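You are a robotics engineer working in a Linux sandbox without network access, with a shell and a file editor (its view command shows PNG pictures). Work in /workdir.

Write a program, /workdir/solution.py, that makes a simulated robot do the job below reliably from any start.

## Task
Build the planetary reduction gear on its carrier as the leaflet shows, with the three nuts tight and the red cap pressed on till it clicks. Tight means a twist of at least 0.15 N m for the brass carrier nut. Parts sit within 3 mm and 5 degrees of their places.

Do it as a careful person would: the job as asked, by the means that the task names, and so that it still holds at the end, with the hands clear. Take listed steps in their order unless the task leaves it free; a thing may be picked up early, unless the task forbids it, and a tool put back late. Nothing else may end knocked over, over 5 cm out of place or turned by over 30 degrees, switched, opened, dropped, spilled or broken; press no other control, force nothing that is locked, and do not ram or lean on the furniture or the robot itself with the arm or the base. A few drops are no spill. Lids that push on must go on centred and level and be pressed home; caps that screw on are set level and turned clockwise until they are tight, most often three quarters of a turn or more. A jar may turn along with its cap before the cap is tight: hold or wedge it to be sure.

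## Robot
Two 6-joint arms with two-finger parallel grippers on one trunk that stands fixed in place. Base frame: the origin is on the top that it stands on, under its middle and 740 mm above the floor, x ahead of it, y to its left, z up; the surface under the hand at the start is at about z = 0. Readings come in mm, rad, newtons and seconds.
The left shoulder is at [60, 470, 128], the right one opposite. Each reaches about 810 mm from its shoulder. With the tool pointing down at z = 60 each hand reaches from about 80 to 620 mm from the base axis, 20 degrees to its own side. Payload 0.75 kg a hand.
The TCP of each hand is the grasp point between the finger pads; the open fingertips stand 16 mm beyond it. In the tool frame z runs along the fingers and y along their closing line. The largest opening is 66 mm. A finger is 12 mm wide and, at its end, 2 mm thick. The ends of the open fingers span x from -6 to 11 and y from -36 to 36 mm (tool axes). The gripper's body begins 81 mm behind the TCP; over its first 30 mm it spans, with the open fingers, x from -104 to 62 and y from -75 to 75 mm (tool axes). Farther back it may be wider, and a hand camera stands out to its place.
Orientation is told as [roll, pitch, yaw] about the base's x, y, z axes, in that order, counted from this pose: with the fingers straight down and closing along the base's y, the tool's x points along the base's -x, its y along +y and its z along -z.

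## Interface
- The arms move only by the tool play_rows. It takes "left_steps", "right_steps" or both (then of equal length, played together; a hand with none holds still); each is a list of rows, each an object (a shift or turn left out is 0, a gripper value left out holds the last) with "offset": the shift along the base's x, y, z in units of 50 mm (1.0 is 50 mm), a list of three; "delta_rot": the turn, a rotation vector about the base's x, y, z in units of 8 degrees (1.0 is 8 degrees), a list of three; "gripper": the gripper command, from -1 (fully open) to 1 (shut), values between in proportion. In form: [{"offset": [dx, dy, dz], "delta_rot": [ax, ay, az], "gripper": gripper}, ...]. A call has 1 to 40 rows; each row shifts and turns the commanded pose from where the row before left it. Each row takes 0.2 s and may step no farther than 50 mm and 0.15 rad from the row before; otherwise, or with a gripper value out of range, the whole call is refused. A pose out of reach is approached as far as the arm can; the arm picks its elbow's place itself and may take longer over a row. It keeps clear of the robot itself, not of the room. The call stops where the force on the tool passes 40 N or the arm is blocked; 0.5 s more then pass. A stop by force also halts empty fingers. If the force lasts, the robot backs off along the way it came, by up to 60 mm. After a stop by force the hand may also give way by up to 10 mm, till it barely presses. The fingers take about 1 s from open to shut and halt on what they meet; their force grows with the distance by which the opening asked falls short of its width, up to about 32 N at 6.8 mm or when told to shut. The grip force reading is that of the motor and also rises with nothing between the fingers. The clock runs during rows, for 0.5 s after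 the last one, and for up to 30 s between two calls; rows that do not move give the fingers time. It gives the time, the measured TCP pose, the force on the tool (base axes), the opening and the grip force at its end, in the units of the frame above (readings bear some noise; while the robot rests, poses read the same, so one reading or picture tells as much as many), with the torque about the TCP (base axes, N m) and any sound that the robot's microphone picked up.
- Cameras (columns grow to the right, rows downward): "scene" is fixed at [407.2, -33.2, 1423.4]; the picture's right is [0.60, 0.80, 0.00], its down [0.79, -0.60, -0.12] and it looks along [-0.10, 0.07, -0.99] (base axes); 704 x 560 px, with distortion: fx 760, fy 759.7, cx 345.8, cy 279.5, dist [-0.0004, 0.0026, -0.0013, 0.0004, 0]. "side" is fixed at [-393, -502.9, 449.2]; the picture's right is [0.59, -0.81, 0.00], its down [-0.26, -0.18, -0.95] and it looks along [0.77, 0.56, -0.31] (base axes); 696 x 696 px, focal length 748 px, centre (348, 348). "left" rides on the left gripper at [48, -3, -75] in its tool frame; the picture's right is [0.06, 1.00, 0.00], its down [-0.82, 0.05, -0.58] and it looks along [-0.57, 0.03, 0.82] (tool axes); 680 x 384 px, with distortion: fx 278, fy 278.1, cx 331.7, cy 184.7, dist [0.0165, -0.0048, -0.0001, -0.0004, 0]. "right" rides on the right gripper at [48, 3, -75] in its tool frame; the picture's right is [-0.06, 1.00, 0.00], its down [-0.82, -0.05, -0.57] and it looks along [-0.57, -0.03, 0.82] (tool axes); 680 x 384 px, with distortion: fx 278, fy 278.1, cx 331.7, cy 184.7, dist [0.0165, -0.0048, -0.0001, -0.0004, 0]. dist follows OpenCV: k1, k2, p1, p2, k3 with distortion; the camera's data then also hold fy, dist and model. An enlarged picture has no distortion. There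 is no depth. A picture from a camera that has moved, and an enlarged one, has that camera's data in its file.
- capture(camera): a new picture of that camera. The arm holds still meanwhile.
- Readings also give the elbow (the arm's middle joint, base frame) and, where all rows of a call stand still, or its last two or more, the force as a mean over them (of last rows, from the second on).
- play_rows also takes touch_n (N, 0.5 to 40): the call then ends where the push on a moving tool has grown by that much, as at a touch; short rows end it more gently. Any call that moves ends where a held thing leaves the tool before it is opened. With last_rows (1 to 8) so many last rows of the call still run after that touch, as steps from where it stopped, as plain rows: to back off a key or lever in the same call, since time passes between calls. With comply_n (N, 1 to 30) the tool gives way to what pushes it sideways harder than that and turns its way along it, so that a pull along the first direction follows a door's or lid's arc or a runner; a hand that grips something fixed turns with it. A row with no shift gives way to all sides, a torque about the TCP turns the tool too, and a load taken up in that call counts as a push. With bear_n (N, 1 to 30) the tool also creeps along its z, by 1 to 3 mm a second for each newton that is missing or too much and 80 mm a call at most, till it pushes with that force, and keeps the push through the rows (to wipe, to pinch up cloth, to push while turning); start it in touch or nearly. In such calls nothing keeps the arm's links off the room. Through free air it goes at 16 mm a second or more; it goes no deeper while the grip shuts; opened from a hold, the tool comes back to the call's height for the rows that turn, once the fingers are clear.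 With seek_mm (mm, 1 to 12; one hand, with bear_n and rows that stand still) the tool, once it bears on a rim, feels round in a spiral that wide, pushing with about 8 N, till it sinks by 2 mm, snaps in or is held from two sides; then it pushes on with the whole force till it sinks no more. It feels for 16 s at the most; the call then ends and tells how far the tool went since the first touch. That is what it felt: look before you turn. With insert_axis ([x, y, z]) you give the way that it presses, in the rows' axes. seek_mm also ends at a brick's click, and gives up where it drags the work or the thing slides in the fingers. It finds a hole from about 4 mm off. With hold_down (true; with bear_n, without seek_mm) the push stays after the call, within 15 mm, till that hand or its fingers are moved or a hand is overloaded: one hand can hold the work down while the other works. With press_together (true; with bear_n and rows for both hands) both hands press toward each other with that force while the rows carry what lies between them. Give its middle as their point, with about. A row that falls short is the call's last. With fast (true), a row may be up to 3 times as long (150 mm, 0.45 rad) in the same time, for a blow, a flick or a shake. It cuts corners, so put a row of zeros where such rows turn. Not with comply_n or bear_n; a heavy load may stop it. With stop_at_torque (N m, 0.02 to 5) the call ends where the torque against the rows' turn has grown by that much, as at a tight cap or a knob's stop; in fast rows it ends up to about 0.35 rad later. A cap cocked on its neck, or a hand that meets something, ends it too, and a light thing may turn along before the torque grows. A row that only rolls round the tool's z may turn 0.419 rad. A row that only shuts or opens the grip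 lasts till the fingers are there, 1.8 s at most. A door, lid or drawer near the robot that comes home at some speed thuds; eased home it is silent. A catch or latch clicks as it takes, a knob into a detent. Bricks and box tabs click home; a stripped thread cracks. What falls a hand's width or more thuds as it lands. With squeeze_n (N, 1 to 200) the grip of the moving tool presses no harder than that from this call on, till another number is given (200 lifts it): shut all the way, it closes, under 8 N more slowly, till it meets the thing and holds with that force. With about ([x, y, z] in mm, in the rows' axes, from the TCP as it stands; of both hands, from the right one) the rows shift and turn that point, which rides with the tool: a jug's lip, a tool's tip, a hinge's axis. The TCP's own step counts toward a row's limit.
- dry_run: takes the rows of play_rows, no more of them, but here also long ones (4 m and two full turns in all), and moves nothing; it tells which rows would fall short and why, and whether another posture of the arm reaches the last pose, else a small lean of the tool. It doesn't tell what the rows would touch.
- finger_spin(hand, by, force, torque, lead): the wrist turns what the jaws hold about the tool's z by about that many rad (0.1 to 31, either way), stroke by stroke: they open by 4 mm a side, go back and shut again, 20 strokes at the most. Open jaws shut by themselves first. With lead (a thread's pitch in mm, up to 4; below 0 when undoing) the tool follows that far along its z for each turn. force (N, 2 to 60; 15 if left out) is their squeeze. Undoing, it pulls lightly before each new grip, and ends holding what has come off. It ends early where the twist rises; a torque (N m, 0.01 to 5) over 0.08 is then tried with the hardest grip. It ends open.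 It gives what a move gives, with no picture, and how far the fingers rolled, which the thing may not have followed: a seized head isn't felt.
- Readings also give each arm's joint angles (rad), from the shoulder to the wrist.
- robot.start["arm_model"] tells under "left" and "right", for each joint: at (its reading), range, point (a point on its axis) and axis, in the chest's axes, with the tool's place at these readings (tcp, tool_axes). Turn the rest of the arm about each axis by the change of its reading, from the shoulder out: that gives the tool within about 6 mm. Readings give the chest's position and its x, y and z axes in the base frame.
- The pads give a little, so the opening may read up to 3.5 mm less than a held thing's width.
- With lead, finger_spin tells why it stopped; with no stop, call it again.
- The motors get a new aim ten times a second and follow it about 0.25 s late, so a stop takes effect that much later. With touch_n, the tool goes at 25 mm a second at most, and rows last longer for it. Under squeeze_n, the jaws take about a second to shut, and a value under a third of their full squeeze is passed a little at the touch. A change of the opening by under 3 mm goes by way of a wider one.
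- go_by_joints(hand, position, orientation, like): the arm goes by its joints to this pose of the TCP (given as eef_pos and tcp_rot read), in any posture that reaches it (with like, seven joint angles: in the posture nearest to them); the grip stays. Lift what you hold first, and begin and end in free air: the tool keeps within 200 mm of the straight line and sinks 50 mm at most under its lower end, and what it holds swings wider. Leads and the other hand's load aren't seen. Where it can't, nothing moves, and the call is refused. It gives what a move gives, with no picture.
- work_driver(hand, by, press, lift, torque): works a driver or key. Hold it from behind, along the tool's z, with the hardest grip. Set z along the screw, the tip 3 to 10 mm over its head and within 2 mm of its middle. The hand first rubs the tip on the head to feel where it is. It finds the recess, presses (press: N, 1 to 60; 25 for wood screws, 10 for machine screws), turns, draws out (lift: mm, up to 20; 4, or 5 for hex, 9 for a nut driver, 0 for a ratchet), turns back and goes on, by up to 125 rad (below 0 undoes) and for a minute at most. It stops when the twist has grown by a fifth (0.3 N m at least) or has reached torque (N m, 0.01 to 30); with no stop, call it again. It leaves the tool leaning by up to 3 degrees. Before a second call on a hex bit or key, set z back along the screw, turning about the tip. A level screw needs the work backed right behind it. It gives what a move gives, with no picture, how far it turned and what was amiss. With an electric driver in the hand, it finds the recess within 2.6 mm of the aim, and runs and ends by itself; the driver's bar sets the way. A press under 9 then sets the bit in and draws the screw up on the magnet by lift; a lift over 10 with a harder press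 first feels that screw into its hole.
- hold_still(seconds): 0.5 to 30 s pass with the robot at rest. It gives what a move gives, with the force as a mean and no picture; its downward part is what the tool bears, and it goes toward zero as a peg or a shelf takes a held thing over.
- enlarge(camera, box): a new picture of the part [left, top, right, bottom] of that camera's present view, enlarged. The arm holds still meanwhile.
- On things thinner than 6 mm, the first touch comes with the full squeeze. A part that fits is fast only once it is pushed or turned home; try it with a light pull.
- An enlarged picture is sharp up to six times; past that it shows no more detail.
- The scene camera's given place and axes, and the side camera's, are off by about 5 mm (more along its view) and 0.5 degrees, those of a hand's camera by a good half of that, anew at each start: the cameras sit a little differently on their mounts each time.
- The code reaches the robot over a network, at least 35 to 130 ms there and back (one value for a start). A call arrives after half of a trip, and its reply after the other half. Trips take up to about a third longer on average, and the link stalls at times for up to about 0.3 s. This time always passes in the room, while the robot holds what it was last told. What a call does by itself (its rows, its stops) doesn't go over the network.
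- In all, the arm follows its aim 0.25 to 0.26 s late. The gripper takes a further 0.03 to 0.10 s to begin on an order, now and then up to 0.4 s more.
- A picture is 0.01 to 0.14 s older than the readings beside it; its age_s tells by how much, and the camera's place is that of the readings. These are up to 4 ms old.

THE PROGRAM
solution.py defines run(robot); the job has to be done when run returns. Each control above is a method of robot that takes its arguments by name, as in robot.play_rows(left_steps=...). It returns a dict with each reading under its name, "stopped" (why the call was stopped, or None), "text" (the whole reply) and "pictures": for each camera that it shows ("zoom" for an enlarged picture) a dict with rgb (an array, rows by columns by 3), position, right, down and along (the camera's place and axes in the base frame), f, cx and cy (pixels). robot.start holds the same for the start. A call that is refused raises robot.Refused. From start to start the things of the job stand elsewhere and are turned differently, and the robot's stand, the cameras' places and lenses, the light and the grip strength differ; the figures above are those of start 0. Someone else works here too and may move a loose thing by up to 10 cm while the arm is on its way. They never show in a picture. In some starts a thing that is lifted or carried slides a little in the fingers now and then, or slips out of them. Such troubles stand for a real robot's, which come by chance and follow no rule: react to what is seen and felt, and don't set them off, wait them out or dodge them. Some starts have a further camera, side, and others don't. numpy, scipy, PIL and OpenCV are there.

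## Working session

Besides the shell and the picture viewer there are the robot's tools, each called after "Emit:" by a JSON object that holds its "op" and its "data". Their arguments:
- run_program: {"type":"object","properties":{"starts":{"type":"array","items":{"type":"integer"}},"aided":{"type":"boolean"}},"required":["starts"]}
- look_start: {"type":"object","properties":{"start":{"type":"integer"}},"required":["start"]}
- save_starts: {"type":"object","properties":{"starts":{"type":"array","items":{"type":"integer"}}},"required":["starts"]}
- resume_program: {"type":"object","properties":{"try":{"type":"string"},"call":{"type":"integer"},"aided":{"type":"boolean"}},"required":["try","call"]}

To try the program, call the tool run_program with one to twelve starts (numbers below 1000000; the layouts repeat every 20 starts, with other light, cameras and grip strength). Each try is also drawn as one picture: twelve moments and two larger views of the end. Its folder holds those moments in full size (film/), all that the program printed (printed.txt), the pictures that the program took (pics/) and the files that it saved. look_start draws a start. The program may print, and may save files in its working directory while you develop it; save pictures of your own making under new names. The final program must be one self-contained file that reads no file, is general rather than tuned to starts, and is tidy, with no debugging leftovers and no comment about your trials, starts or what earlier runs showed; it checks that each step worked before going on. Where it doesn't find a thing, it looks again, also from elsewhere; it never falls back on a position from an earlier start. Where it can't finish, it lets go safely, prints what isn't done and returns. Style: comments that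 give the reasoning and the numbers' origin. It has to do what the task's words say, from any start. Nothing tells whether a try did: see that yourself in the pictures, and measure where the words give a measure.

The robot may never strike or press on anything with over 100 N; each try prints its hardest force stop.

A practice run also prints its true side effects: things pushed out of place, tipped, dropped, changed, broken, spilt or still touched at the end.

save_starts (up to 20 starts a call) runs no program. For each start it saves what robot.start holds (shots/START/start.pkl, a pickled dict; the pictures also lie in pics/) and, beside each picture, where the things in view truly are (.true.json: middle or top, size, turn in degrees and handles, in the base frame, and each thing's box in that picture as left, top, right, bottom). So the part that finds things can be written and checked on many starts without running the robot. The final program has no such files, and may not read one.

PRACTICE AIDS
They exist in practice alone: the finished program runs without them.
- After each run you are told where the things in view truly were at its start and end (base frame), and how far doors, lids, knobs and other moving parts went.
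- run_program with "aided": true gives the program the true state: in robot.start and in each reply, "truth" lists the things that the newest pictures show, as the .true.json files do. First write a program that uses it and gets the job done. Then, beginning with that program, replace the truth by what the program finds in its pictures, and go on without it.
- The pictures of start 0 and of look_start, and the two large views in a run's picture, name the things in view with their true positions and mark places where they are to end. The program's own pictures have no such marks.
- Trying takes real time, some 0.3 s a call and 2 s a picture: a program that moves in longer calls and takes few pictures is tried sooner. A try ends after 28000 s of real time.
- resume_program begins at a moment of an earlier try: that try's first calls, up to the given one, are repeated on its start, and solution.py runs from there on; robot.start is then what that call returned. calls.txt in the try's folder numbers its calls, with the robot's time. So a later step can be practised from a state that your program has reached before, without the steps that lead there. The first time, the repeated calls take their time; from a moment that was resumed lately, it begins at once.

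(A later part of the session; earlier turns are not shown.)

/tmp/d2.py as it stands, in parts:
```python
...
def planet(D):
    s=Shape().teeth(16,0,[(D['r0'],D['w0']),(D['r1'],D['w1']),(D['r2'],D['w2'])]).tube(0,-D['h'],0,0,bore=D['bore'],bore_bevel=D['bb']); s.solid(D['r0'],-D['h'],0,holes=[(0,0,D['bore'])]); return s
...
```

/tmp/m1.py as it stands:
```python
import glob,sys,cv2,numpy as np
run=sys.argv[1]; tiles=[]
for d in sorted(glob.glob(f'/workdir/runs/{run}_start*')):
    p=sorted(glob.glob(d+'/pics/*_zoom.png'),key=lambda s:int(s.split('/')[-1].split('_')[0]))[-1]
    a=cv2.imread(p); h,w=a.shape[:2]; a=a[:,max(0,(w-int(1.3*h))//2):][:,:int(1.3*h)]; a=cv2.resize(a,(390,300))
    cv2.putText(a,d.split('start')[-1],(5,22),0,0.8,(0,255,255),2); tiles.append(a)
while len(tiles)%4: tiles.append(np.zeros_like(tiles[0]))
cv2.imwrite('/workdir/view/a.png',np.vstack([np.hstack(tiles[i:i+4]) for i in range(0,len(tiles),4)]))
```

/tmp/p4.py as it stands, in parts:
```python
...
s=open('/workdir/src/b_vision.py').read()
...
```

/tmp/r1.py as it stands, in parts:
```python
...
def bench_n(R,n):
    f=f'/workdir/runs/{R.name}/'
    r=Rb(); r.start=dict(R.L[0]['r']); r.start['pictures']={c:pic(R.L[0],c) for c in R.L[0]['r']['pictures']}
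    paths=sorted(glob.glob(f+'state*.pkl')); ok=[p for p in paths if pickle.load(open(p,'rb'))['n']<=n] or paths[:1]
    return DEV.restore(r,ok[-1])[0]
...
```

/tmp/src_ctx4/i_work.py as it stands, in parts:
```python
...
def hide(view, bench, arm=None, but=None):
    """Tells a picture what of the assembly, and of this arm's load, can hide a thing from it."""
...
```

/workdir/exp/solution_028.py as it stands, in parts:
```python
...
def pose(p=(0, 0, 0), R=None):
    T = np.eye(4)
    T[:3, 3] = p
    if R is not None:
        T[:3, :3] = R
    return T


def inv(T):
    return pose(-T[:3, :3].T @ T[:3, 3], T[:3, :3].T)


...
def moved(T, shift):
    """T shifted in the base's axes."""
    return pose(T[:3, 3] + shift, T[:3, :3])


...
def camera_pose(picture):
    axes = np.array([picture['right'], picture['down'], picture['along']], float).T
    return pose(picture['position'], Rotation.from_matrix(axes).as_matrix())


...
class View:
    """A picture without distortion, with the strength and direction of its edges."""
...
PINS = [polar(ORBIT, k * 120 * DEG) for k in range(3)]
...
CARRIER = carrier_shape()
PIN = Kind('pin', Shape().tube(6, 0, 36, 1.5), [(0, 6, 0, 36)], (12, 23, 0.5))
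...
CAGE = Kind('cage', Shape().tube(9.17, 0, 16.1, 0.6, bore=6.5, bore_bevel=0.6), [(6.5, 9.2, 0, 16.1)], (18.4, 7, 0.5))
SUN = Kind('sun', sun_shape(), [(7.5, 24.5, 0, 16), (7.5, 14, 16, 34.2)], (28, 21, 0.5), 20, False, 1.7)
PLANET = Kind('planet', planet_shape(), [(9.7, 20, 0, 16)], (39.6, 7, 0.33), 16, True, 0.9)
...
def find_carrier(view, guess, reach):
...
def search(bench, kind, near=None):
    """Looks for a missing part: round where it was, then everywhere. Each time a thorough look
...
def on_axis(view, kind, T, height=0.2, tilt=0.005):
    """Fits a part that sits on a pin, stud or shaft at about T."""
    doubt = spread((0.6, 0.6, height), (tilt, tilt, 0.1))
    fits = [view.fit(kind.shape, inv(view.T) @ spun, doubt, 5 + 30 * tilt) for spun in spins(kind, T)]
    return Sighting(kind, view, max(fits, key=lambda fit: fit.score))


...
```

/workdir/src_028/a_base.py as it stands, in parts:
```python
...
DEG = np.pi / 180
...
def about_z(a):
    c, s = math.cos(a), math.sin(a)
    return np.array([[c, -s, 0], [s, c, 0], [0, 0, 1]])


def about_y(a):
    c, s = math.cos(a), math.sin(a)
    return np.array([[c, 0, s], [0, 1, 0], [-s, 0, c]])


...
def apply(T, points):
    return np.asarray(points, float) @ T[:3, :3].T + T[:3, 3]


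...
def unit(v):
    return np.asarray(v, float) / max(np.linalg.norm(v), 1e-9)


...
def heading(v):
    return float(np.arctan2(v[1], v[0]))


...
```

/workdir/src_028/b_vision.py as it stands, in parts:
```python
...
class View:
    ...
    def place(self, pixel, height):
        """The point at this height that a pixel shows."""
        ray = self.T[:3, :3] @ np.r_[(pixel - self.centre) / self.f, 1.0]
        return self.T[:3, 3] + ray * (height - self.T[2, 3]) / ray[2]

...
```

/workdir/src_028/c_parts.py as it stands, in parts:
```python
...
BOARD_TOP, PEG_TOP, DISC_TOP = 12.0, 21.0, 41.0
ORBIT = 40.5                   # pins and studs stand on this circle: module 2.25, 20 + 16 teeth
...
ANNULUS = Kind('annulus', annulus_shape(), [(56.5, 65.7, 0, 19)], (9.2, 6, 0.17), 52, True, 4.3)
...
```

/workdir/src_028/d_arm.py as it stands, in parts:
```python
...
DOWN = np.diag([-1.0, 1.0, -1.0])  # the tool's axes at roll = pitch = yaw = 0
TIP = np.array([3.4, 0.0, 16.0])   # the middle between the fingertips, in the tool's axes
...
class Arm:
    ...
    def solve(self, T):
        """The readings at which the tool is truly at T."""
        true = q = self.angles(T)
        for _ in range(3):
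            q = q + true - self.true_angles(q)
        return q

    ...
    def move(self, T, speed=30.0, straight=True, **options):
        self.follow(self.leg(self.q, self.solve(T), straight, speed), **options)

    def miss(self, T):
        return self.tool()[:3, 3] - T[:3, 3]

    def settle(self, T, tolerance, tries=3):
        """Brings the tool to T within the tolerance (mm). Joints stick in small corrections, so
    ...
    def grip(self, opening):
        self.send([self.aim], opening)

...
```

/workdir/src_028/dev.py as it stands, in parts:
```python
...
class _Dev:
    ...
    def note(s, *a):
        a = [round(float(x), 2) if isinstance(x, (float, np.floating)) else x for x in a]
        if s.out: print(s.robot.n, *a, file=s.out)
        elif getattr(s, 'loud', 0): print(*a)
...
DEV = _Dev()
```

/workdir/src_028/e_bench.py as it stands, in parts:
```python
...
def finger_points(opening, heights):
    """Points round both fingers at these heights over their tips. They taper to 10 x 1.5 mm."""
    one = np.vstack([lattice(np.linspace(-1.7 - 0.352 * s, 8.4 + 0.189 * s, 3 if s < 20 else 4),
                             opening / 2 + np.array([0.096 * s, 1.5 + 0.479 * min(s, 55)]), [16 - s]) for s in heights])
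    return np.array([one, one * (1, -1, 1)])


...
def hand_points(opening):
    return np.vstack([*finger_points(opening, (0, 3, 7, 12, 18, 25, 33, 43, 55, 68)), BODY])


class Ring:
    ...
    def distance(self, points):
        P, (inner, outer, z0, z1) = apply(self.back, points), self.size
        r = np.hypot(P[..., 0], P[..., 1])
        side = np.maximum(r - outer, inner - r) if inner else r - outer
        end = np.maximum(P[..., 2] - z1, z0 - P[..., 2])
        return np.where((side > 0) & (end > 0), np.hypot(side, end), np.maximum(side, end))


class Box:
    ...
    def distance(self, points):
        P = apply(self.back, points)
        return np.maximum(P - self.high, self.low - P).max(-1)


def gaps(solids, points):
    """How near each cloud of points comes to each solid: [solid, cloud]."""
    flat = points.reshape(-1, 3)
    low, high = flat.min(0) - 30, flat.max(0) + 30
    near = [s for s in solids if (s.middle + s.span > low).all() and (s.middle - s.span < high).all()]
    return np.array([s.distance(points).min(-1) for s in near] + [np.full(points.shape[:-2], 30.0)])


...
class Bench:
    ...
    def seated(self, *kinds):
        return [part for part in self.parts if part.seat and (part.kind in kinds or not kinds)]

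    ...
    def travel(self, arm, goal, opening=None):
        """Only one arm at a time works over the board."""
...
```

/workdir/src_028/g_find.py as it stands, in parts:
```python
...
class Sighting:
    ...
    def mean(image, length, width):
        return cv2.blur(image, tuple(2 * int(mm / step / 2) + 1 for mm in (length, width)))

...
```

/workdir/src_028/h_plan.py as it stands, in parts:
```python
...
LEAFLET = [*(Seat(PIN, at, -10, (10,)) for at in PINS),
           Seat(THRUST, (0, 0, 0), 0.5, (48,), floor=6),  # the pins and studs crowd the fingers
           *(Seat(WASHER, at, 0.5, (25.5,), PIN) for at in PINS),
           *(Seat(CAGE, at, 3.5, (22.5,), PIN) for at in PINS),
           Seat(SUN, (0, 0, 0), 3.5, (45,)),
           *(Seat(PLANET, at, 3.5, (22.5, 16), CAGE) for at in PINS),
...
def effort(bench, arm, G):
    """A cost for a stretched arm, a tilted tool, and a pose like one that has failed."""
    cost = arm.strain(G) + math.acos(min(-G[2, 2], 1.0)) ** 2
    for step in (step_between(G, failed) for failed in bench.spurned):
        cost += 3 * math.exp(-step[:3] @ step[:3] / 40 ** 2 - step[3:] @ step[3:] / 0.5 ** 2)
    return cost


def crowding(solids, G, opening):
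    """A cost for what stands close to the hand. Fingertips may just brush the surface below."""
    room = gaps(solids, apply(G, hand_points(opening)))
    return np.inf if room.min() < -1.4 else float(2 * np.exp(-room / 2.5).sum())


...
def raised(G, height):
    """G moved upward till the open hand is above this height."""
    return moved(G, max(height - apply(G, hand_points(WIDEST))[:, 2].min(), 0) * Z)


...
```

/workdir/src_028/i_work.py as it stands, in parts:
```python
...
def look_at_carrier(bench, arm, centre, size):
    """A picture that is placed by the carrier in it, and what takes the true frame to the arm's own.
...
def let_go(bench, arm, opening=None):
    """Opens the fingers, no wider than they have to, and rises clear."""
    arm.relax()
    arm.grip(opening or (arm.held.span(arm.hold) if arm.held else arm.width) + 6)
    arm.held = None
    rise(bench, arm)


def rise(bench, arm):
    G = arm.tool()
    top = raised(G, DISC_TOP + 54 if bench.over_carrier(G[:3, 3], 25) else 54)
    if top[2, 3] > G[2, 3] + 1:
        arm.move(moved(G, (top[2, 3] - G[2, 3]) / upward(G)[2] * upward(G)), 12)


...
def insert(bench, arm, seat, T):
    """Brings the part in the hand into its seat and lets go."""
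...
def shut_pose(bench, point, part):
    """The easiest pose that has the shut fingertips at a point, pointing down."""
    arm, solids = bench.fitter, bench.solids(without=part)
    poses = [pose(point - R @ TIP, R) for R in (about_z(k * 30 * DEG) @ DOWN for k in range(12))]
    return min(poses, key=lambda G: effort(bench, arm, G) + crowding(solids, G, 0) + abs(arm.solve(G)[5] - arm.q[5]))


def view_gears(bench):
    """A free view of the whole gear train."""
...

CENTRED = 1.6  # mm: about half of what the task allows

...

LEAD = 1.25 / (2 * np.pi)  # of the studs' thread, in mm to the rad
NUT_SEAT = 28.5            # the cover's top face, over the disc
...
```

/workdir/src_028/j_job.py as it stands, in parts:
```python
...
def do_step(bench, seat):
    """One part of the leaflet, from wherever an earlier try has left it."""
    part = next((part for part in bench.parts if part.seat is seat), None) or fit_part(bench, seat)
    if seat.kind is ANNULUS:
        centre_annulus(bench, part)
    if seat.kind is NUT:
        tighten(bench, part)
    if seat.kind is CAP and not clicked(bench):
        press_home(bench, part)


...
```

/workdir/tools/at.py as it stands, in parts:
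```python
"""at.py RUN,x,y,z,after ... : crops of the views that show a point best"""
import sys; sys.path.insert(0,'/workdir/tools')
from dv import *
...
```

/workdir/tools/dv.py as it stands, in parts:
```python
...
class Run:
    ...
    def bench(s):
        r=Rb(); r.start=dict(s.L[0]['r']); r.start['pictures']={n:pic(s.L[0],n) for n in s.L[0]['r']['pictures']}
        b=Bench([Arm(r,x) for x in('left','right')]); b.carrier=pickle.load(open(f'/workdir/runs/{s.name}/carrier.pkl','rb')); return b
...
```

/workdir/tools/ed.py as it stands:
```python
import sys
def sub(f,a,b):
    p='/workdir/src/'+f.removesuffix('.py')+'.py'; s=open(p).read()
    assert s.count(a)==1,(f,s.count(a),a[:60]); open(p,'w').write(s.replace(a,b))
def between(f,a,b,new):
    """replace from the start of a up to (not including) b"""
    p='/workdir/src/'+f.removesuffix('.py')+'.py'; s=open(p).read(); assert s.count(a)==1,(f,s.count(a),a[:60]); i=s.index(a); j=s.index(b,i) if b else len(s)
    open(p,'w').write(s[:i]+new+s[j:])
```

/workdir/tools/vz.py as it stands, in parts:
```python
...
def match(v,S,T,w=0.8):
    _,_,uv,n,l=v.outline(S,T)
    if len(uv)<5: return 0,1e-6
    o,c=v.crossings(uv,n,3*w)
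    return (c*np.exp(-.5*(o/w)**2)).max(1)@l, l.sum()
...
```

```bash
cd /workdir; python /tmp/m1.py 031; cat > /tmp/m2.py <<'E'
import sys,glob,json,time
exec(open('/workdir/exp/solution_028.py').read())
np.set_printoptions(precision=1,suppress=True,linewidth=200)
def load(p):
    j=json.load(open(p[:-3]+'json')); j['rgb']=cv2.imread(p)[...,::-1].copy(); return j
d,cx,cy=sys.argv[1],float(sys.argv[2]),float(sys.argv[3])
ps=sorted(glob.glob(f'/workdir/runs/{d}/pics/*_zoom.png'),key=lambda s:int(s.split('/')[-1].split('_')[0]))
print(len(ps),json.load(open(ps[0][:-3]+'json')))
tiles=[]
for p in ps[-75:-20]:
    a=cv2.resize(cv2.imread(p),(226,128)); cv2.putText(a,p.split('/')[-1].split('_')[0],(3,16),0,0.6,(0,255,255),2); tiles.append(a)
while len(tiles)%7: tiles.append(np.zeros_like(tiles[0]))
cv2.imwrite('/workdir/view/b.png',np.vstack([np.hstack(tiles[i:i+7]) for i in range(0,len(tiles),7)]))
E
python /tmp/m2.py 031_start164 260 80
```

```text
145 {'position': [316.0, -409.6, 337.0], 'right': [-0.3414, 0.9393, -0.0323], 'down': [0.9336, 0.3428, 0.1038], 'along': [0.1086, 0.0053, -0.994], 'f': 1135.6, 'cx': 335.5, 'cy': 384.2, 'age_s': 0.03}
```

View /workdir/view/a.png

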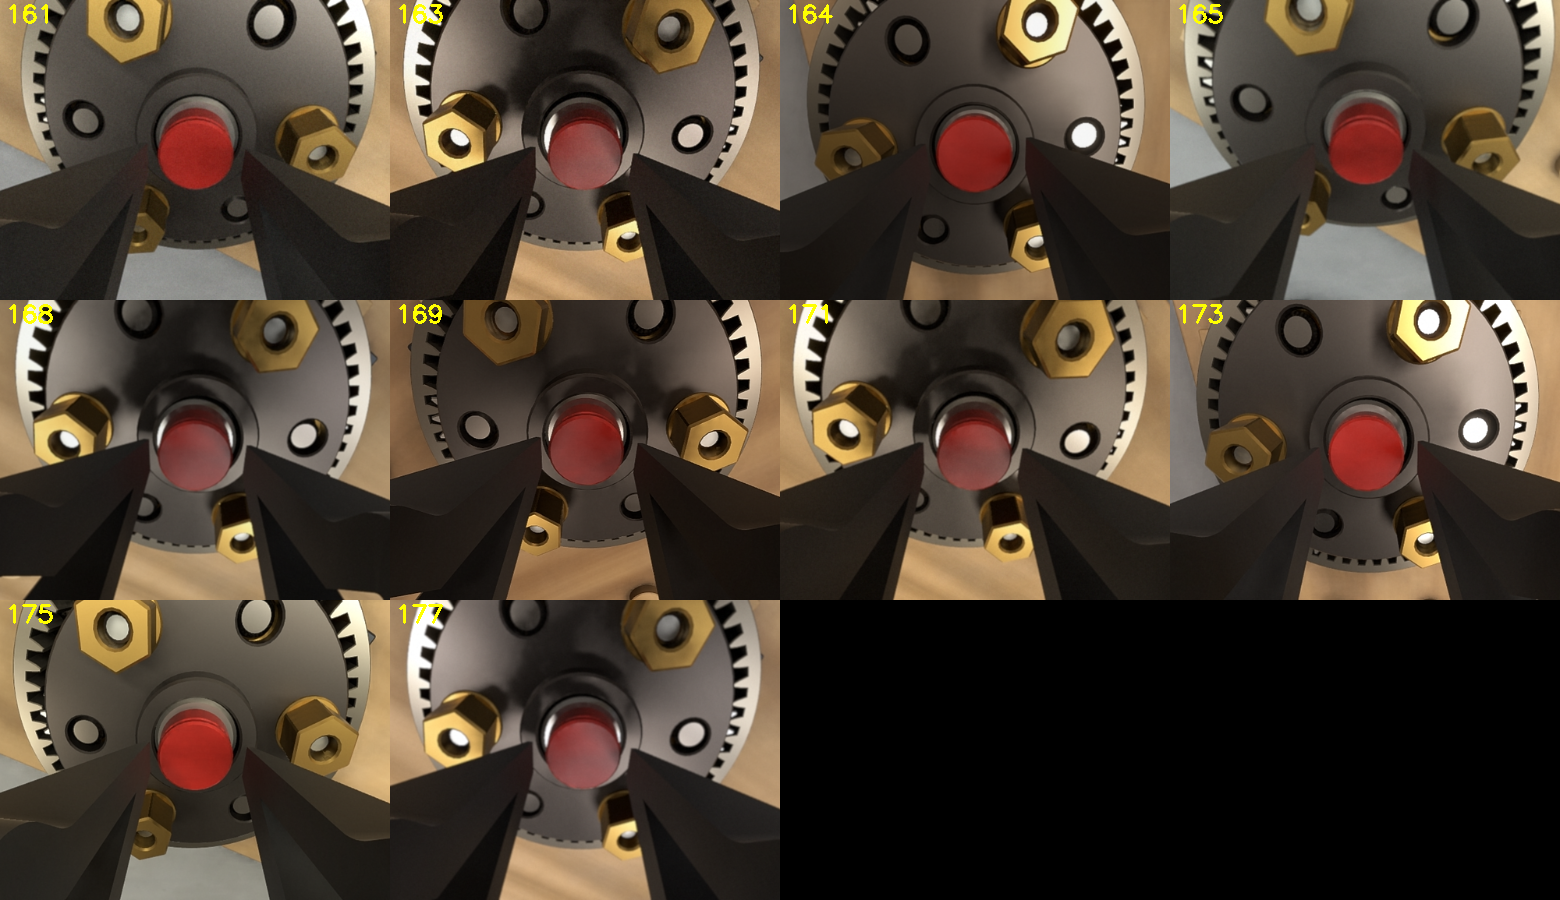

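View /workdir/view/b.png

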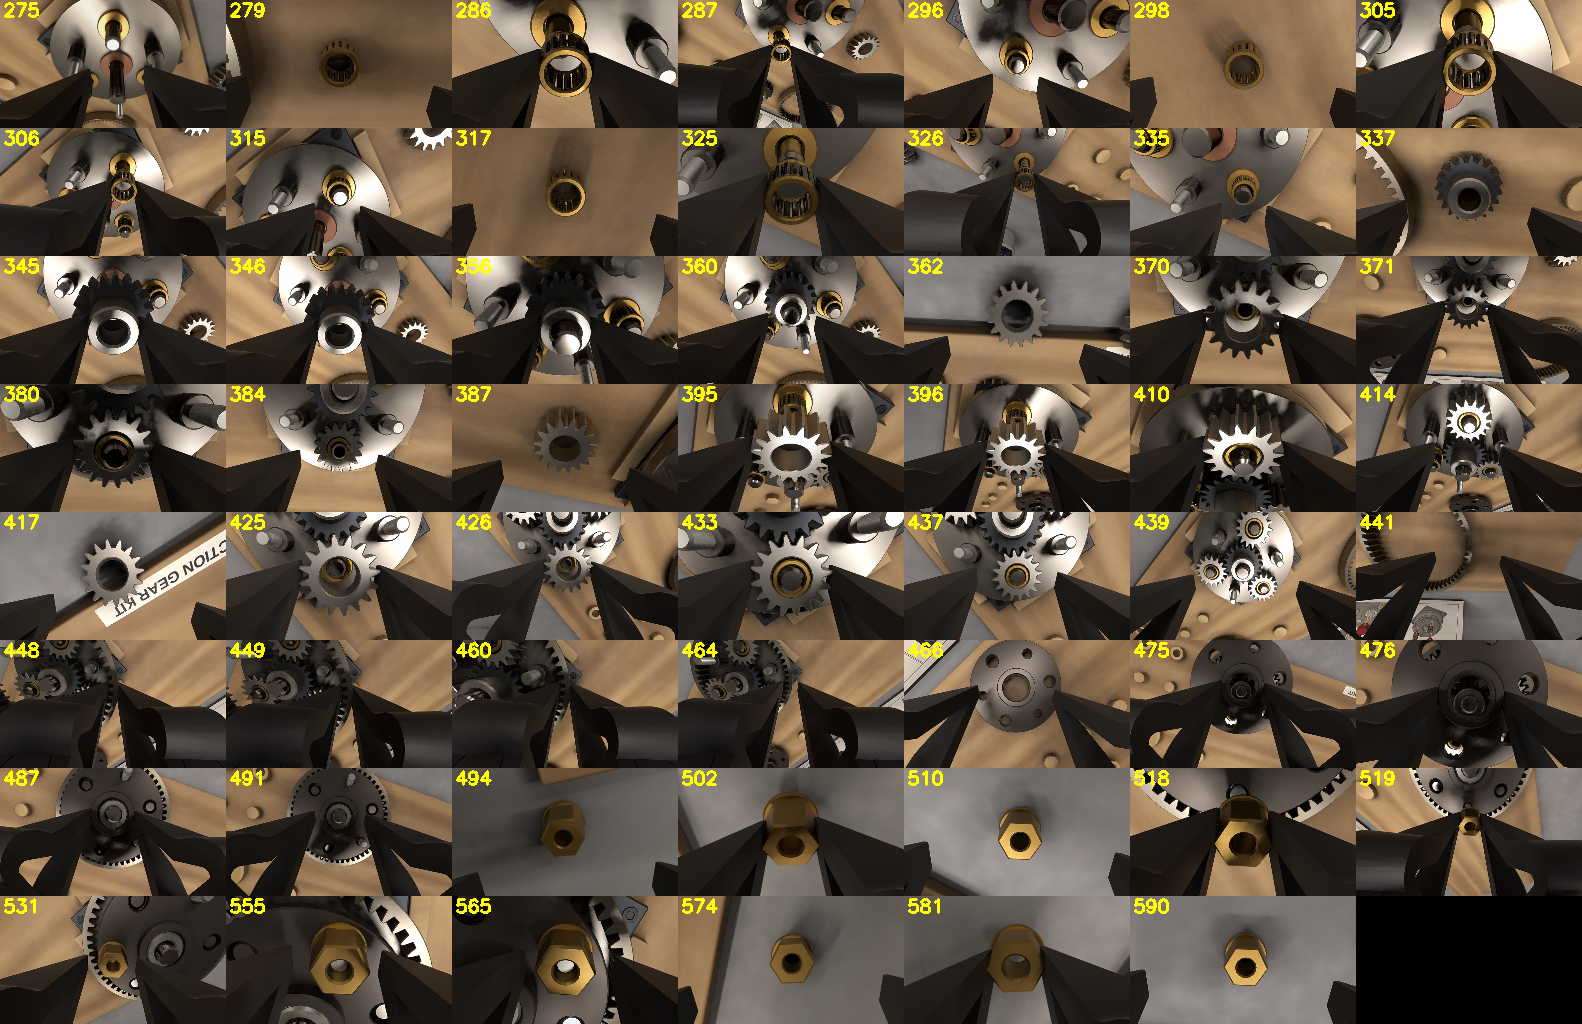

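```bash
cd /workdir; cat > /tmp/m3.py <<'E'
import sys,glob,json,time
exec(open('/workdir/exp/solution_028.py').read())
np.set_printoptions(precision=2,suppress=True,linewidth=200)
def load(p):
    j=json.load(open(p[:-3]+'json')); j['rgb']=cv2.imread(p)[...,::-1].copy(); return j
d,cx,cy=sys.argv[1],float(sys.argv[2]),float(sys.argv[3])
C=pose((cx,cy,41))
for n in sys.argv[4:]:
    j=load(f'/workdir/runs/{d}/pics/{n}_zoom.png'); v=View(j,camera_pose(j))
    f=find_carrier(v,C,40); v.T=C@inv(f.T); out=[]
    v.hiders=[(CARRIER,f.T)]
    for kind,at,z in [(SUN,np.zeros(3),3.5)]+[(PLANET,a,3.5) for a in PINS]+[(CAGE,a,3.5) for a in PINS]+[(PIN,a,-10) for a in PINS]:
        T=C@pose(at+z*Z); best=None
        for dx,dy in ((0,0),(1.5,0),(-1.5,0),(0,1.5),(0,-1.5)):
            s=on_axis(v,kind,moved(T,(dx,dy,0)))
            if best is None or s.score>best.score: best=s
        out.append('%s %s s%.2f'%(kind.name,(best.T-T)[:2,3],best.score))
    print(n,'carrier %.2f'%f.score,' | '.join(out[:4]),'\n      ',' | '.join(out[4:]))
E
python /tmp/m3.py 031_start164 260 80 384 414 437 439 449 464; python - <<'E'
import cv2,numpy as np
a=[cv2.imread(f'/workdir/runs/031_start164/pics/{n}_zoom.png') for n in (380,384,439,464)]
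cv2.imwrite('/workdir/view/a.png',np.vstack([np.hstack(a[:2]),np.hstack(a[2:])]))
E
grep -h -A12 '==== step 1[123] planet' runs/01[78]_*/out.txt runs/027_*/out.txt >/dev/null; python - <<'E'
import glob,re,numpy as np
R=[]
for f in glob.glob('/workdir/runs/01[78]_*/out.txt')+glob.glob('/workdir/runs/027_*/out.txt'):
    for l in open(f):
        if 'confirm' in l and 'planet' in l:
            m=np.array(re.search(r'\[(.*)\]',l)[1].split(),float); R.append(np.hypot(*m[:2]))
print(len(R),np.percentile(R,[50,90,100]))
E
```

```text
384 carrier 0.71 sun [ 0.49 -0.04] s0.80 | planet [-0.09 -0.76] s0.51 | planet [0.88 0.56] s0.10 | planet [-0. -0.] s0.00 
       cage [ 0.67 -0.48] s0.53 | cage [-0.  0.] s0.00 | cage [-0. -0.] s0.00 | pin [ 0.64 -0.03] s0.86 | pin [-0.  0.] s0.00 | pin [-0. -0.] s0.00
414 carrier 0.46 sun [-0.23  0.39] s0.74 | planet [-0.02 -0.86] s0.53 | planet [-0.79 -0.05] s0.92 | planet [-1.87 -0.27] s0.13 
       cage [-0.19 -0.01] s0.40 | cage [ 0.53 -1.26] s0.37 | cage [ 0.2  -0.65] s0.30 | pin [0.41 0.34] s0.43 | pin [0.08 0.15] s0.58 | pin [ 0.48 -0.34] s0.20
437 carrier 0.71 sun [ 0.4  -0.29] s0.91 | planet [0. 0.] s0.00 | planet [-0.49 -0.4 ] s0.92 | planet [ 0.42 -0.52] s0.84 
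       cage [0. 0.] s0.00 | cage [-0.  0.] s0.00 | cage [ 0.12 -0.92] s0.63 | pin [0. 0.] s0.00 | pin [-0.  0.] s0.00 | pin [-0.04 -0.21] s0.61
439 carrier 0.66 sun [ 0.29 -0.22] s0.79 | planet [ 0.43 -1.48] s0.89 | planet [-0.66 -0.26] s0.88 | planet [ 0.49 -0.4 ] s0.89 
       cage [ 0.17 -0.47] s0.61 | cage [-0.84  0.38] s0.67 | cage [ 0.25 -0.63] s0.59 | pin [ 0.24 -0.01] s0.63 | pin [-0.23  0.17] s0.85 | pin [ 0.32 -0.33] s0.66
449 carrier 0.37 sun [0.42 0.33] s0.69 | planet [-0.25 -1.72] s0.12 | planet [-0.26  0.08] s0.63 | planet [ 0.55 -0.15] s0.54 
       cage [0.85 0.13] s0.07 | cage [-0.63  0.06] s0.54 | cage [ 0.33 -0.71] s0.51 | pin [2.45 1.47] s0.08 | pin [ 0.51 -2.33] s0.45 | pin [-0.07 -0.73] s0.37
464 carrier 0.35 sun [0.15 0.12] s0.58 | planet [0.99 1.7 ] s0.07 | planet [-0.08 -0.92] s0.72 | planet [1.08 0.14] s0.56 
       cage [2.93 0.29] s0.06 | cage [-0.5  -0.23] s0.53 | cage [ 0.56 -0.34] s0.46 | pin [ 0.04 -1.44] s0.01 | pin [-0.22  0.19] s0.55 | pin [ 0.03 -0.65] s0.42
75 [0.55027266 1.01118742 1.55682369]
```

View /workdir/view/a.png

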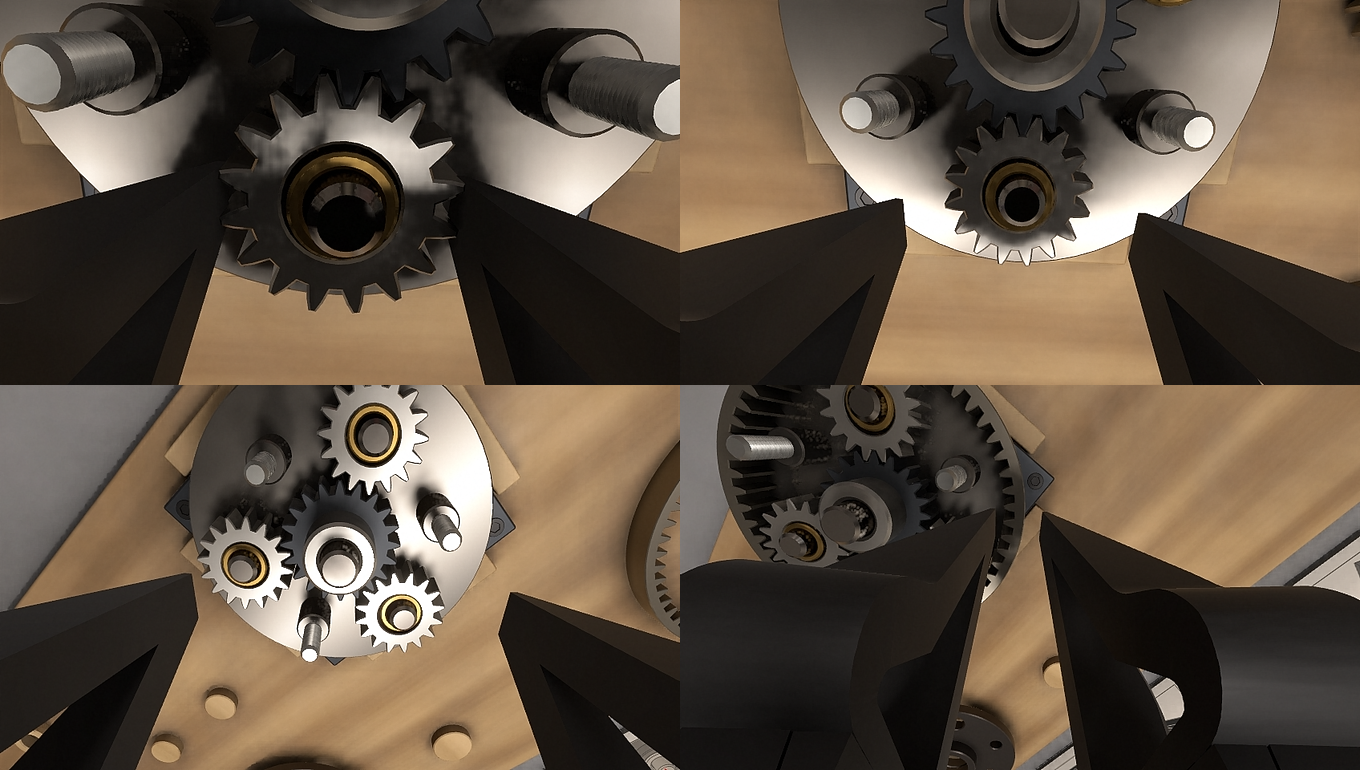

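```bash
cd /workdir; python - <<'E'
import glob,re,numpy as np,collections
np.set_printoptions(precision=2,suppress=True)
S=collections.defaultdict(lambda: collections.defaultdict(list))
vec=lambda l: np.array(re.findall(r'\[(.*?)\]',l)[-1].split(),float)
for f in glob.glob('runs/01[78]_*/out.txt')+glob.glob('runs/027_*/out.txt'):
    kind=None; st=[]; se=None
    for l in open(f):
        m=re.match(r'\d+ insert (\w+) ([a-z ]+) tilt',l)
        if m: kind=m[2] if m[1]=='left' else None; st=[]; se=None
        elif kind and '  settle' in l and not st: se=vec(l)
        elif kind and '  stage' in l: st.append(vec(l))
        elif kind and 'confirm' in l:
            if st and se is not None:
                S[kind]['settle'].append(se); S[kind]['first'].append(st[0]); S[kind]['last'].append(st[-1]); S[kind]['n'].append([len(st)]*3)
            kind=None
for k,d in S.items(): print(k,len(d['last']),*[f"{a} {np.mean(v,0)} sd{np.std(v,0)[:2]}" for a,v in d.items() if a!='n'],np.mean(d['n']))
E
```

```text
pin 66 settle [ 0.05  0.05 -0.1 ] sd[0.42 0.42] first [ 0.04  0.08 -0.  ] sd[0.28 0.34] last [ 0.09 -0.04  1.35] sd[0.29 0.32] 2.015151515151515
thrust ring 25 settle [-0.08  0.02  0.06] sd[0.54 0.35] first [-0.08  0.13  0.32] sd[0.38 0.44] last [-0.13  0.3  -0.03] sd[0.35 0.42] 4.4
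washer 67 settle [-0.02  0.01 -0.01] sd[0.42 0.4 ] first [-0.   -0.04 -0.24] sd[0.42 0.41] last [ 0.08 -0.13  0.54] sd[0.51 0.48] 3.014925373134328
cage 75 settle [ 0.06  0.08 -0.04] sd[0.44 0.5 ] first [-0.01  0.09 -0.17] sd[0.52 0.5 ] last [ 0.08 -0.09  1.  ] sd[0.38 0.44] 3.0
sun 25 settle [-0.01 -0.04  0.33] sd[0.38 0.28] first [-0.16  0.11  1.11] sd[0.31 0.43] last [-0.   -0.03  1.82] sd[0.35 0.35] 5.24
planet 69 settle [ 0.   -0.07  0.34] sd[0.42 0.43] first [-0.   -0.11  0.43] sd[0.49 0.45] last [ 0.21 -0.21  1.36] sd[0.47 0.45] 4.318840579710145
annulus 24 settle [-0.05 -0.18  0.29] sd[0.6  0.45] first [ 0.15 -0.45  1.96] sd[0.59 0.69] last [ 0.52 -0.56  2.3 ] sd[0.6  0.97] 3.9166666666666665
cover 24 settle [-0.2  -0.11  0.09] sd[0.75 0.7 ] first [-0.4  -0.32  1.51] sd[0.65 0.72] last [-0.1  -0.37  1.69] sd[0.45 0.57] 5.291666666666667
nut 71 settle [ 0.04  0.03 -0.11] sd[0.38 0.38] first [-0.14 -0.1  -0.02] sd[0.33 0.33] last [-0.22 -0.23  1.88] sd[0.29 0.33] 2.028169014084507
cap 19 settle [0.13 0.08 0.14] sd[0.46 0.4 ] first [-0.01  0.03 -0.17] sd[0.43 0.3 ] last [ 0.05 -0.13  0.84] sd[0.32 0.3 ] 2.0
```

```bash
cd /workdir; cat > /tmp/e2.py <<'E'
import sys; sys.path.insert(0,'/workdir/tools')
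from ed import *
s=open('/workdir/src/i_work.py').read()
a=s.index('CENTRED = 1.6'); b=s.index('LEAD = 1.25')
s=s[:a]+'''def off_place(bench, part):
    return (part.middle - apply(bench.carrier, part.seat.at)) * (1, 1, 0)


def centre_annulus(bench, annulus, give):
    """The shut fingers push it back, and aim farther by what the arm may give (mm) before it slides."""
    arm, inward = bench.fitter, -unit(off_place(bench, annulus))
    G = shut_pose(bench, bench.carrier[:3, 3] - 79 * inward + 14 * Z, annulus)
    gap = Ring(bench.carrier, 0, ANNULUS.radius, 0, 19.5).distance(apply(G, finger_points(0, (0, 3, 5)))).min()
    bench.travel(arm, moved(G, 25 * Z))
    arm.grip(0)
    arm.move(G, 8)
    arm.move(moved(G, (gap + give) * inward), 3, free=False)
    DEV.note('  pushed', gap, give, arm.miss(moved(G, gap * inward)))  #dev
    arm.move(G, 6, free=False)
    rise(bench, arm)


def centre_planet(bench, planet):
    """The fingers close to its width over its place. There is room for them only along the orbit,
    with their tips 4 mm below its top."""
    arm, at, opening, solids = bench.fitter, planet.seat.at, PLANET.width + 9, bench.solids(without=planet)
    turns = [about_z(heading(at) + yaw) @ about_y(lean) @ DOWN for yaw in (0, np.pi) for lean in (0, 0.12, -0.12)]
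    poses = [bench.carrier @ pose(at - inset * unit(at) + 15.5 * Z - R @ TIP, R) for R in turns for inset in (0.5, 2)]
    cost, G = min(((effort(bench, arm, G) + crowding(solids, G, opening), G) for G in poses), key=lambda way: way[0])
    DEV.note('  centre planet', cost, math.acos(min(-G[2, 2], 1)) / DEG, arm.solve(G), gaps(solids, apply(G, hand_points(opening))).min())  #dev
    if not np.isfinite(cost):
        return
    bench.travel(arm, raised(G, DISC_TOP + 54), opening)
    _, drift = look_at_carrier(bench, arm, (bench.carrier[:3, 3] + planet.middle) / 2 + 20 * Z, 120)
    G = drift @ G
    arm.settle(moved(G, 8 * Z), 0.7)
    arm.move(G, 5, free=False)
    DEV.note('  down', arm.miss(G), drift[:3, 3] + (drift[:3, :3] - np.eye(3)) @ G[:3, 3])  #dev
    if arm.miss(G)[2] < 2.5:
        arm.grip(PLANET.width)
        DEV.note('  closed', arm.width, arm.miss(G))  #dev
    let_go(bench, arm, opening)


CENTRED = {ANNULUS: 1.6, PLANET: 2.0}  # mm, of the 3 that the task allows


def centre_gears(bench):
    """The annulus and the planets have play enough to end about 3 mm off their places, and they
    shove each other as they mesh. So they are measured, and moved back, before the cover hides them."""
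    gears, gives = bench.seated(PLANET, ANNULUS), [2.6, 1.8, 1]
    for _ in range(5):
        view, astray = view_gears(bench), []
        for gear in gears:
            hide(view, bench, but=gear)
            starts = [moved(gear.T, share * off_place(bench, gear)) for share in (0.5, 0, -0.5, -1)]
            seen = max((on_axis(view, gear.kind, T) for T in starts), key=lambda s: s.score)
            if seen.score > 0.45:
                gear.T = pose((*seen.T[:2, 3], gear.T[2, 3]), about_z(heading(seen.T[:, 0])))
            offset = off_place(bench, gear)
            DEV.note('  off', 'v%d' % view.n, gear.kind.name, seen.score, seen.share, offset[:2])  #dev
            along = abs(offset @ bench.carrier[:3, :3] @ np.cross(Z, gear.seat.at)) / ORBIT
            if np.linalg.norm(offset) > CENTRED[gear.kind] and (gives if gear.kind is ANNULUS else along > 1):
                astray.append(gear)
        if not astray:
            return
        gear = max(astray, key=lambda gear: np.linalg.norm(off_place(bench, gear)))
        if gear.kind is PLANET:
            centre_planet(bench, gear)
        else:
            centre_annulus(bench, gear, gives.pop())


'''+s[b:]
open('/workdir/src/i_work.py','w').write(s)
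sub('j_job','        centre_annulus(bench, part)','        centre_gears(bench)')
E
python /tmp/e2.py; cat > /tmp/x_centre.py <<'E'
# ---- development only: re-centres every planet, whatever its offset, and stops before the cover ----
_cg = centre_gears
def centre_gears(bench):
    _cg(bench)
    for p in bench.seated(PLANET):
        DEV.note('FORCED', p.seat.at); centre_planet(bench, p)
        keep = dict(CENTRED); CENTRED.update({ANNULUS: 9, PLANET: 9}); _cg(bench); CENTRED.update(keep)
del LEAFLET[15:]
E
tools/build.sh /tmp/x_centre.py; cat > /tmp/c1.py <<'E'
exec(open('/tmp/r1.py').read().split('for name in sys.argv')[0])
DEV.loud=1
class Stop(Exception): pass
for f in sorted(glob.glob('/workdir/runs/018_*/state15.pkl'))[:6]:
    R=Run(f.split('/')[-2]); b=bench_n(R,pickle.load(open(f,'rb'))['n']); print(R.name,b.carrier[:2,3],[p.kind.name for p in b.seated()][-2:])
    def tr(*a): raise Stop
    b.travel=tr
    for p in b.seated(PLANET):
        try: centre_planet(b,p)
        except Stop: pass
E
timeout 100 python /tmp/c1.py
```

```text
2595 solution.py
018_start60 [261.09 129.69] ['planet', 'annulus']
  centre planet 1.08 0.02 [-0.96  0.5   1.5   0.02  1.14 -0.92] 3.2
  centre planet 1.52 6.88 [-1.05  0.25  1.86  0.02  0.91  0.04] 2.28
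  centre planet 1.21 6.89 [-1.19  0.55  1.44  0.12  1.23  0.91] 1.87
018_start66 [312.35  78.18] ['planet', 'annulus']
  centre planet 1.19 6.88 [-0.89  0.78  1.04 -0.07  1.4  -0.91] 2.04
  centre planet 1.53 6.88 [-1.    0.45  1.58  0.02  1.    0.02] 2.22
  centre planet 1.1 0.01 [-1.09  0.71  1.16  0.03  1.28  0.97] 3.25
018_start68 [310.43 131.9 ] ['planet', 'annulus']
  centre planet 1.16 6.86 [-0.85  0.65  1.28 -0.03  1.27 -0.82] 2.06
  centre planet 1.47 6.88 [-0.96  0.33  1.76  0.04  0.9   0.1 ] 2.47
  centre planet 1.16 6.89 [-1.11  0.61  1.34  0.17  1.23  0.95] 2.03
018_start69 [311.7  127.74] ['planet', 'annulus']
  centre planet 1.16 6.86 [-0.82  0.66  1.25 -0.06  1.34 -0.79] 2.05
  centre planet 1.46 6.88 [-0.92  0.34  1.74  0.01  0.97  0.14] 2.46
  centre planet 1.16 0.02 [-1.03  0.58  1.38  0.03  1.21  1.07] 2.9
018_start70 [317.03 124.19] ['planet', 'annulus']
  centre planet 1.16 6.87 [-0.82  0.68  1.22 -0.03  1.38 -0.76] 2.05
  centre planet 1.44 6.88 [-0.91  0.35  1.72  0.03  1.    0.18] 2.52
  centre planet 1.16 6.88 [-1.08  0.63  1.3   0.17  1.32  1.02] 2.04
018_start73 [267.41  77.92] ['planet', 'annulus']
  centre planet 1.17 6.89 [-0.97  0.69  1.19 -0.05  1.36 -0.93] 2.03
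  centre planet 1.47 6.87 [-1.1   0.39  1.67  0.05  1.   -0.05] 2.4
  centre planet 1.14 0.01 [-1.18  0.65  1.26  0.05  1.26  0.93] 2.99
```

Emit:
{"op": "run_program", "data": {"starts": [164,154]}}

```text
start 164: the program ran to its end; ended at 778 s after 456 calls; force stops 0; side effects: none; picture: runs/032_start164/film.png
truly, at the start (base frame, mm): planet pin middle [362.0, -235.0, 30.0], turned -45.0 degrees; brass planet washer middle [295.0, -55.0, 23.0], turned -90.0 degrees; needle roller cage middle [288.0, 310.0, 20.0], turned 89.0 degrees; planet gear middle [157.0, 215.0, 14.0], turned -123.0 degrees; planet pin middle [355.0, -270.0, 30.0], turned 84.0 degrees; brass planet washer middle [295.0, -113.0, 23.0], turned -90.0 degrees; needle roller cage middle [328.0, 388.0, 20.0], turned 63.0 degrees; planet gear middle [163.0, 310.0, 15.0], turned 110.0 degrees; planet pin middle [512.0, -171.0, 18.0], turned 167.0 degrees; brass planet washer middle [295.0, -171.0, 23.0], turned -90.0 degrees; needle roller cage middle [403.0, 345.0, 20.0], turned 33.0 degrees; planet gear middle [239.0, 198.0, 20.0], turned -20.0 degrees; copper thrust ring middle [420.0, 35.0, 23.0], turned -90.0 degrees; sun gear middle [420.0, 125.0, 29.0], turned -90.0 degrees; annulus gear middle [401.0, 236.0, 22.0], turned 96.0 degrees; carrier cover middle [403.0, -85.0, 30.0], turned -90.0 degrees
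truly, at the end (base frame, mm): planet pin middle [301.0, 80.0, 50.0], turned 107.0 degrees; needle roller cage middle [239.0, 115.0, 53.0], turned 157.0 degrees; planet gear middle [300.0, 81.0, 53.0], turned -127.0 degrees; planet pin middle [240.0, 115.0, 50.0], turned -117.0 degrees; brass planet washer middle [240.0, 115.0, 44.0], turned -82.0 degrees; needle roller cage middle [239.0, 45.0, 53.0], turned 22.0 degrees; planet gear middle [239.0, 45.0, 53.0], turned 32.0 degrees; planet pin middle [239.0, 45.0, 50.0], turned 128.0 degrees; brass planet washer middle [239.0, 45.0, 44.0], turned 36.0 degrees; needle roller cage middle [301.0, 81.0, 53.0], turned 5.0 degrees; planet gear middle [239.0, 114.0, 53.0], turned -172.0 degrees; copper thrust ring middle [260.0, 80.0, 44.0], turned -166.0 degrees; sun gear middle [260.0, 80.0, 62.0], turned 58.0 degrees; annulus gear middle [260.0, 80.0, 52.0], turned -146.0 degrees; carrier cover middle [403.0, -85.0, 30.0], turned -90.0 degrees; brass carrier nut middle [138.0, -216.0, 10.0], turned 20.0 degrees
The gear is built: the three nuts are tight and the cap has clicked.
calls 456 clock 777.5 wall 1672

start 154: the program ran to its end; ended at 920 s after 495 calls; force stops 0; side effects: none; picture: runs/032_start154/film.png
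truly, at the start (base frame, mm): planet pin middle [191.0, 305.0, 18.0], turned -78.0 degrees; brass planet washer middle [345.0, -5.0, 23.0], turned -90.0 degrees; needle roller cage middle [417.0, 458.0, 20.0], turned 21.0 degrees; planet gear middle [312.0, 274.0, 20.0], turned -117.0 degrees; planet pin middle [208.0, 134.0, 6.0], turned -132.0 degrees; brass planet washer middle [345.0, -63.0, 23.0], turned -90.0 degrees; needle roller cage middle [251.0, 492.0, 20.0], turned 179.0 degrees; planet gear middle [346.0, 447.0, 20.0], turned -93.0 degrees; planet pin middle [547.0, -131.0, 18.0], turned -83.0 degrees; brass planet washer middle [345.0, -121.0, 23.0], turned -90.0 degrees; needle roller cage middle [210.0, 79.0, 8.0], turned 85.0 degrees; planet gear middle [204.0, 438.0, 8.0], turned 175.0 degrees; copper thrust ring middle [470.0, 85.0, 23.0], turned -90.0 degrees; sun gear middle [498.0, 188.0, 29.0], turned -173.0 degrees; annulus gear middle [447.0, 330.0, 22.0], turned -90.0 degrees; carrier cover middle [453.0, -35.0, 30.0], turned -90.0 degrees
truly, at the end (base frame, mm): planet pin middle [351.0, 130.0, 50.0], turned -3.0 degrees; brass planet washer middle [351.0, 130.0, 44.0], turned 119.0 degrees; needle roller cage middle [291.0, 165.0, 53.0], turned 122.0 degrees; planet gear middle [350.0, 128.0, 53.0], turned -75.0 degrees; planet pin middle [290.0, 95.0, 50.0], turned 70.0 degrees; brass planet washer middle [290.0, 165.0, 44.0], turned -81.0 degrees; needle roller cage middle [350.0, 129.0, 53.0], turned -166.0 degrees; planet gear middle [291.0, 165.0, 53.0], turned 85.0 degrees; planet pin middle [290.0, 165.0, 50.0], turned -52.0 degrees; brass planet washer middle [290.0, 95.0, 44.0], turned 32.0 degrees; needle roller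 cage middle [289.0, 96.0, 53.0], turned 177.0 degrees; planet gear middle [290.0, 96.0, 53.0], turned 43.0 degrees; copper thrust ring middle [310.0, 130.0, 44.0], turned -155.0 degrees; sun gear middle [310.0, 130.0, 62.0], turned -151.0 degrees; annulus gear middle [311.0, 129.0, 52.0], turned -123.0 degrees; carrier cover middle [453.0, -35.0, 30.0], turned -90.0 degrees
The gear is built: the three nuts are tight and the cap has clicked.
calls 495 clock 919.9 wall 1965
```

```bash
cd /workdir; for d in runs/032_*; do echo $d; sed -n '/==== step 14/,$p' $d/out.txt | grep -v 'carrier v\|  gear\|dry' | cut -c1-150 | sed -n '/confirm/,$p'; done
```

```text
runs/032_start154
453 confirm v453 annulus 0.81 0.42 1 [ 0.72 -0.1  -0.8  -0.08 -0.02  0.27]
455   off v455 planet 0.89 0.96 [-1.14 -0.24]
455   off v455 planet 0.85 0.82 [ 0.56 -0.08]
455   off v455 planet 0.87 0.96 [-0.01  1.37]
455   off v455 annulus 0.86 0.81 [ 0.54 -0.4 ]
455 FORCED [40.5  0.   0. ]
455   centre planet 1.1 0.01 [-0.87  0.59  1.35  0.03  1.2  -0.88] 3.16
458   settle [-1.52  0.12  0.54]
459   settle [-1.46  0.91  0.01]
460   settle [ 0.79 -0.76  0.84]
461   settle [ 0.8  -1.85  0.23] gave up
462   down [-0.57 -2.14  1.23] [0.09 0.24 0.16]
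463   closed 40.3 [-0.87 -1.83  0.21]
468   off v468 planet 0.85 0.93 [-1.24 -1.59]
468   off v468 planet 0.87 0.95 [ 0.59 -0.04]
468   off v468 planet 0.87 0.95 [-0.28  1.22]
468   off v468 annulus 0.9 0.8 [ 0.59 -0.74]
468 FORCED [-20.25  35.07   0.  ]
468   centre planet 1.54 6.87 [-0.93  0.33  1.75  0.01  0.94  0.12] 2.2
471   settle [-0.7  -0.05  0.26]
472   settle [ 1.1  -0.42 -0.16]
473   settle [ 0.58 -0.13  1.04]
474   settle [-0.22  0.08 -0.28] gave up
475   down [ 0.36 -0.47  0.01] [-0.2   0.21  0.83]
476   closed 39.9 [ 0.47 -0.11 -0.26]
481   off v481 planet 0.86 0.96 [-1.13 -1.52]
481   off v481 planet 0.86 0.83 [ 0.66 -0.05]
481   off v481 planet 0.88 0.96 [-0.15  1.2 ]
481   off v481 annulus 0.86 0.8 [ 0.57 -0.72]
481 FORCED [-20.25 -35.07   0.  ]
481   centre planet 1.16 6.88 [-1.09  0.61  1.33  0.14  1.27  0.96] 2.04
484   settle [ 1.23  0.82 -1.61]
485   settle [-0.78  0.31  0.68]
486   settle [-0.8   1.5  -0.11]
487   settle [0.02 0.41 1.59] gave up
488   down [-0.14 -0.07  0.4 ] [ 0.03 -0.22  0.87]
489   closed 39.9 [-0.14  0.04  0.18]
494   off v494 planet 0.88 0.96 [-1.14 -1.49]
494   off v494 planet 0.86 0.83 [ 0.64 -0.04]
494   off v494 planet 0.89 0.94 [0.42 1.05]
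494   off v494 annulus 0.86 0.8 [ 0.57 -0.71]
495 ==== end clock 919.9 wall 1965 cpu 156
runs/032_start164
418 confirm v418 annulus 0.84 0.38 1 [-0.89 -0.26 -0.56 -0.    0.08  0.12]
420   off v420 planet 0.94 0.96 [-0.41 -0.35]
420   off v420 planet 0.92 0.87 [-0.12 -0.92]
420   off v420 planet 0.94 0.96 [ 0.11 -0.54]
420   off v420 annulus 0.86 0.85 [ 0.6  -0.66]
420 FORCED [40.5  0.   0. ]
420   centre planet 1.12 0.01 [-0.99  0.62  1.31 -0.03  1.22 -1.07] 3.1
423   settle [-0.54  0.66 -0.56]
424   settle [0.38 1.07 0.84]
425   settle [-0.14 -0.04  0.15]
426   down [-0.26  0.42 -1.49] [0.21 0.14 0.5 ]
427   closed 40.1 [ 0.13  0.72 -2.8 ]
432   off v432 planet 0.94 0.96 [-0.54  0.48]
432   off v432 planet 0.91 0.95 [-0.32 -0.93]
432   off v432 planet 0.92 0.95 [ 0.02 -0.7 ]
432   off v432 annulus 0.89 0.81 [ 0.54 -0.65]
432 FORCED [-20.25  35.07   0.  ]
432   centre planet 1.54 6.88 [-1.09  0.37  1.7  -0.02  0.96 -0.12] 2.21
435   settle [-1.89  0.66 -0.41]
436   settle [ 0.28 -0.86 -0.63]
437   settle [ 0.9  -0.44  1.58]
438   settle [ 0.91 -0.04  1.07] gave up
439   down [-0.6  -0.81 -0.27] [0.02 0.34 0.51]
440   closed 40.2 [-0.79 -0.69 -0.48]
445   off v445 planet 0.93 0.96 [-0.47  0.56]
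445   off v445 planet 0.91 0.83 [-0.64 -0.98]
445   off v445 planet 0.93 0.96 [ 0.11 -0.57]
445   off v445 annulus 0.87 0.81 [ 0.12 -0.34]
445 FORCED [-20.25 -35.07   0.  ]
445   centre planet 1.15 0.01 [-1.16  0.63  1.29 -0.03  1.23  0.86] 2.96
448   settle [0.3  0.15 0.24]
449   down [ 0.06  0.29 -0.05] [-0.22  0.25  0.28]
450   closed 40.2 [ 0.06  0.4  -0.67]
455   off v455 planet 0.93 0.96 [-0.49  0.53]
455   off v455 planet 0.91 0.83 [-0.61 -0.95]
455   off v455 planet 0.93 0.96 [-0.34 -0.25]
455   off v455 annulus 0.86 0.82 [ 0.02 -0.36]
456 ==== end clock 777.5 wall 1672 cpu 118
```

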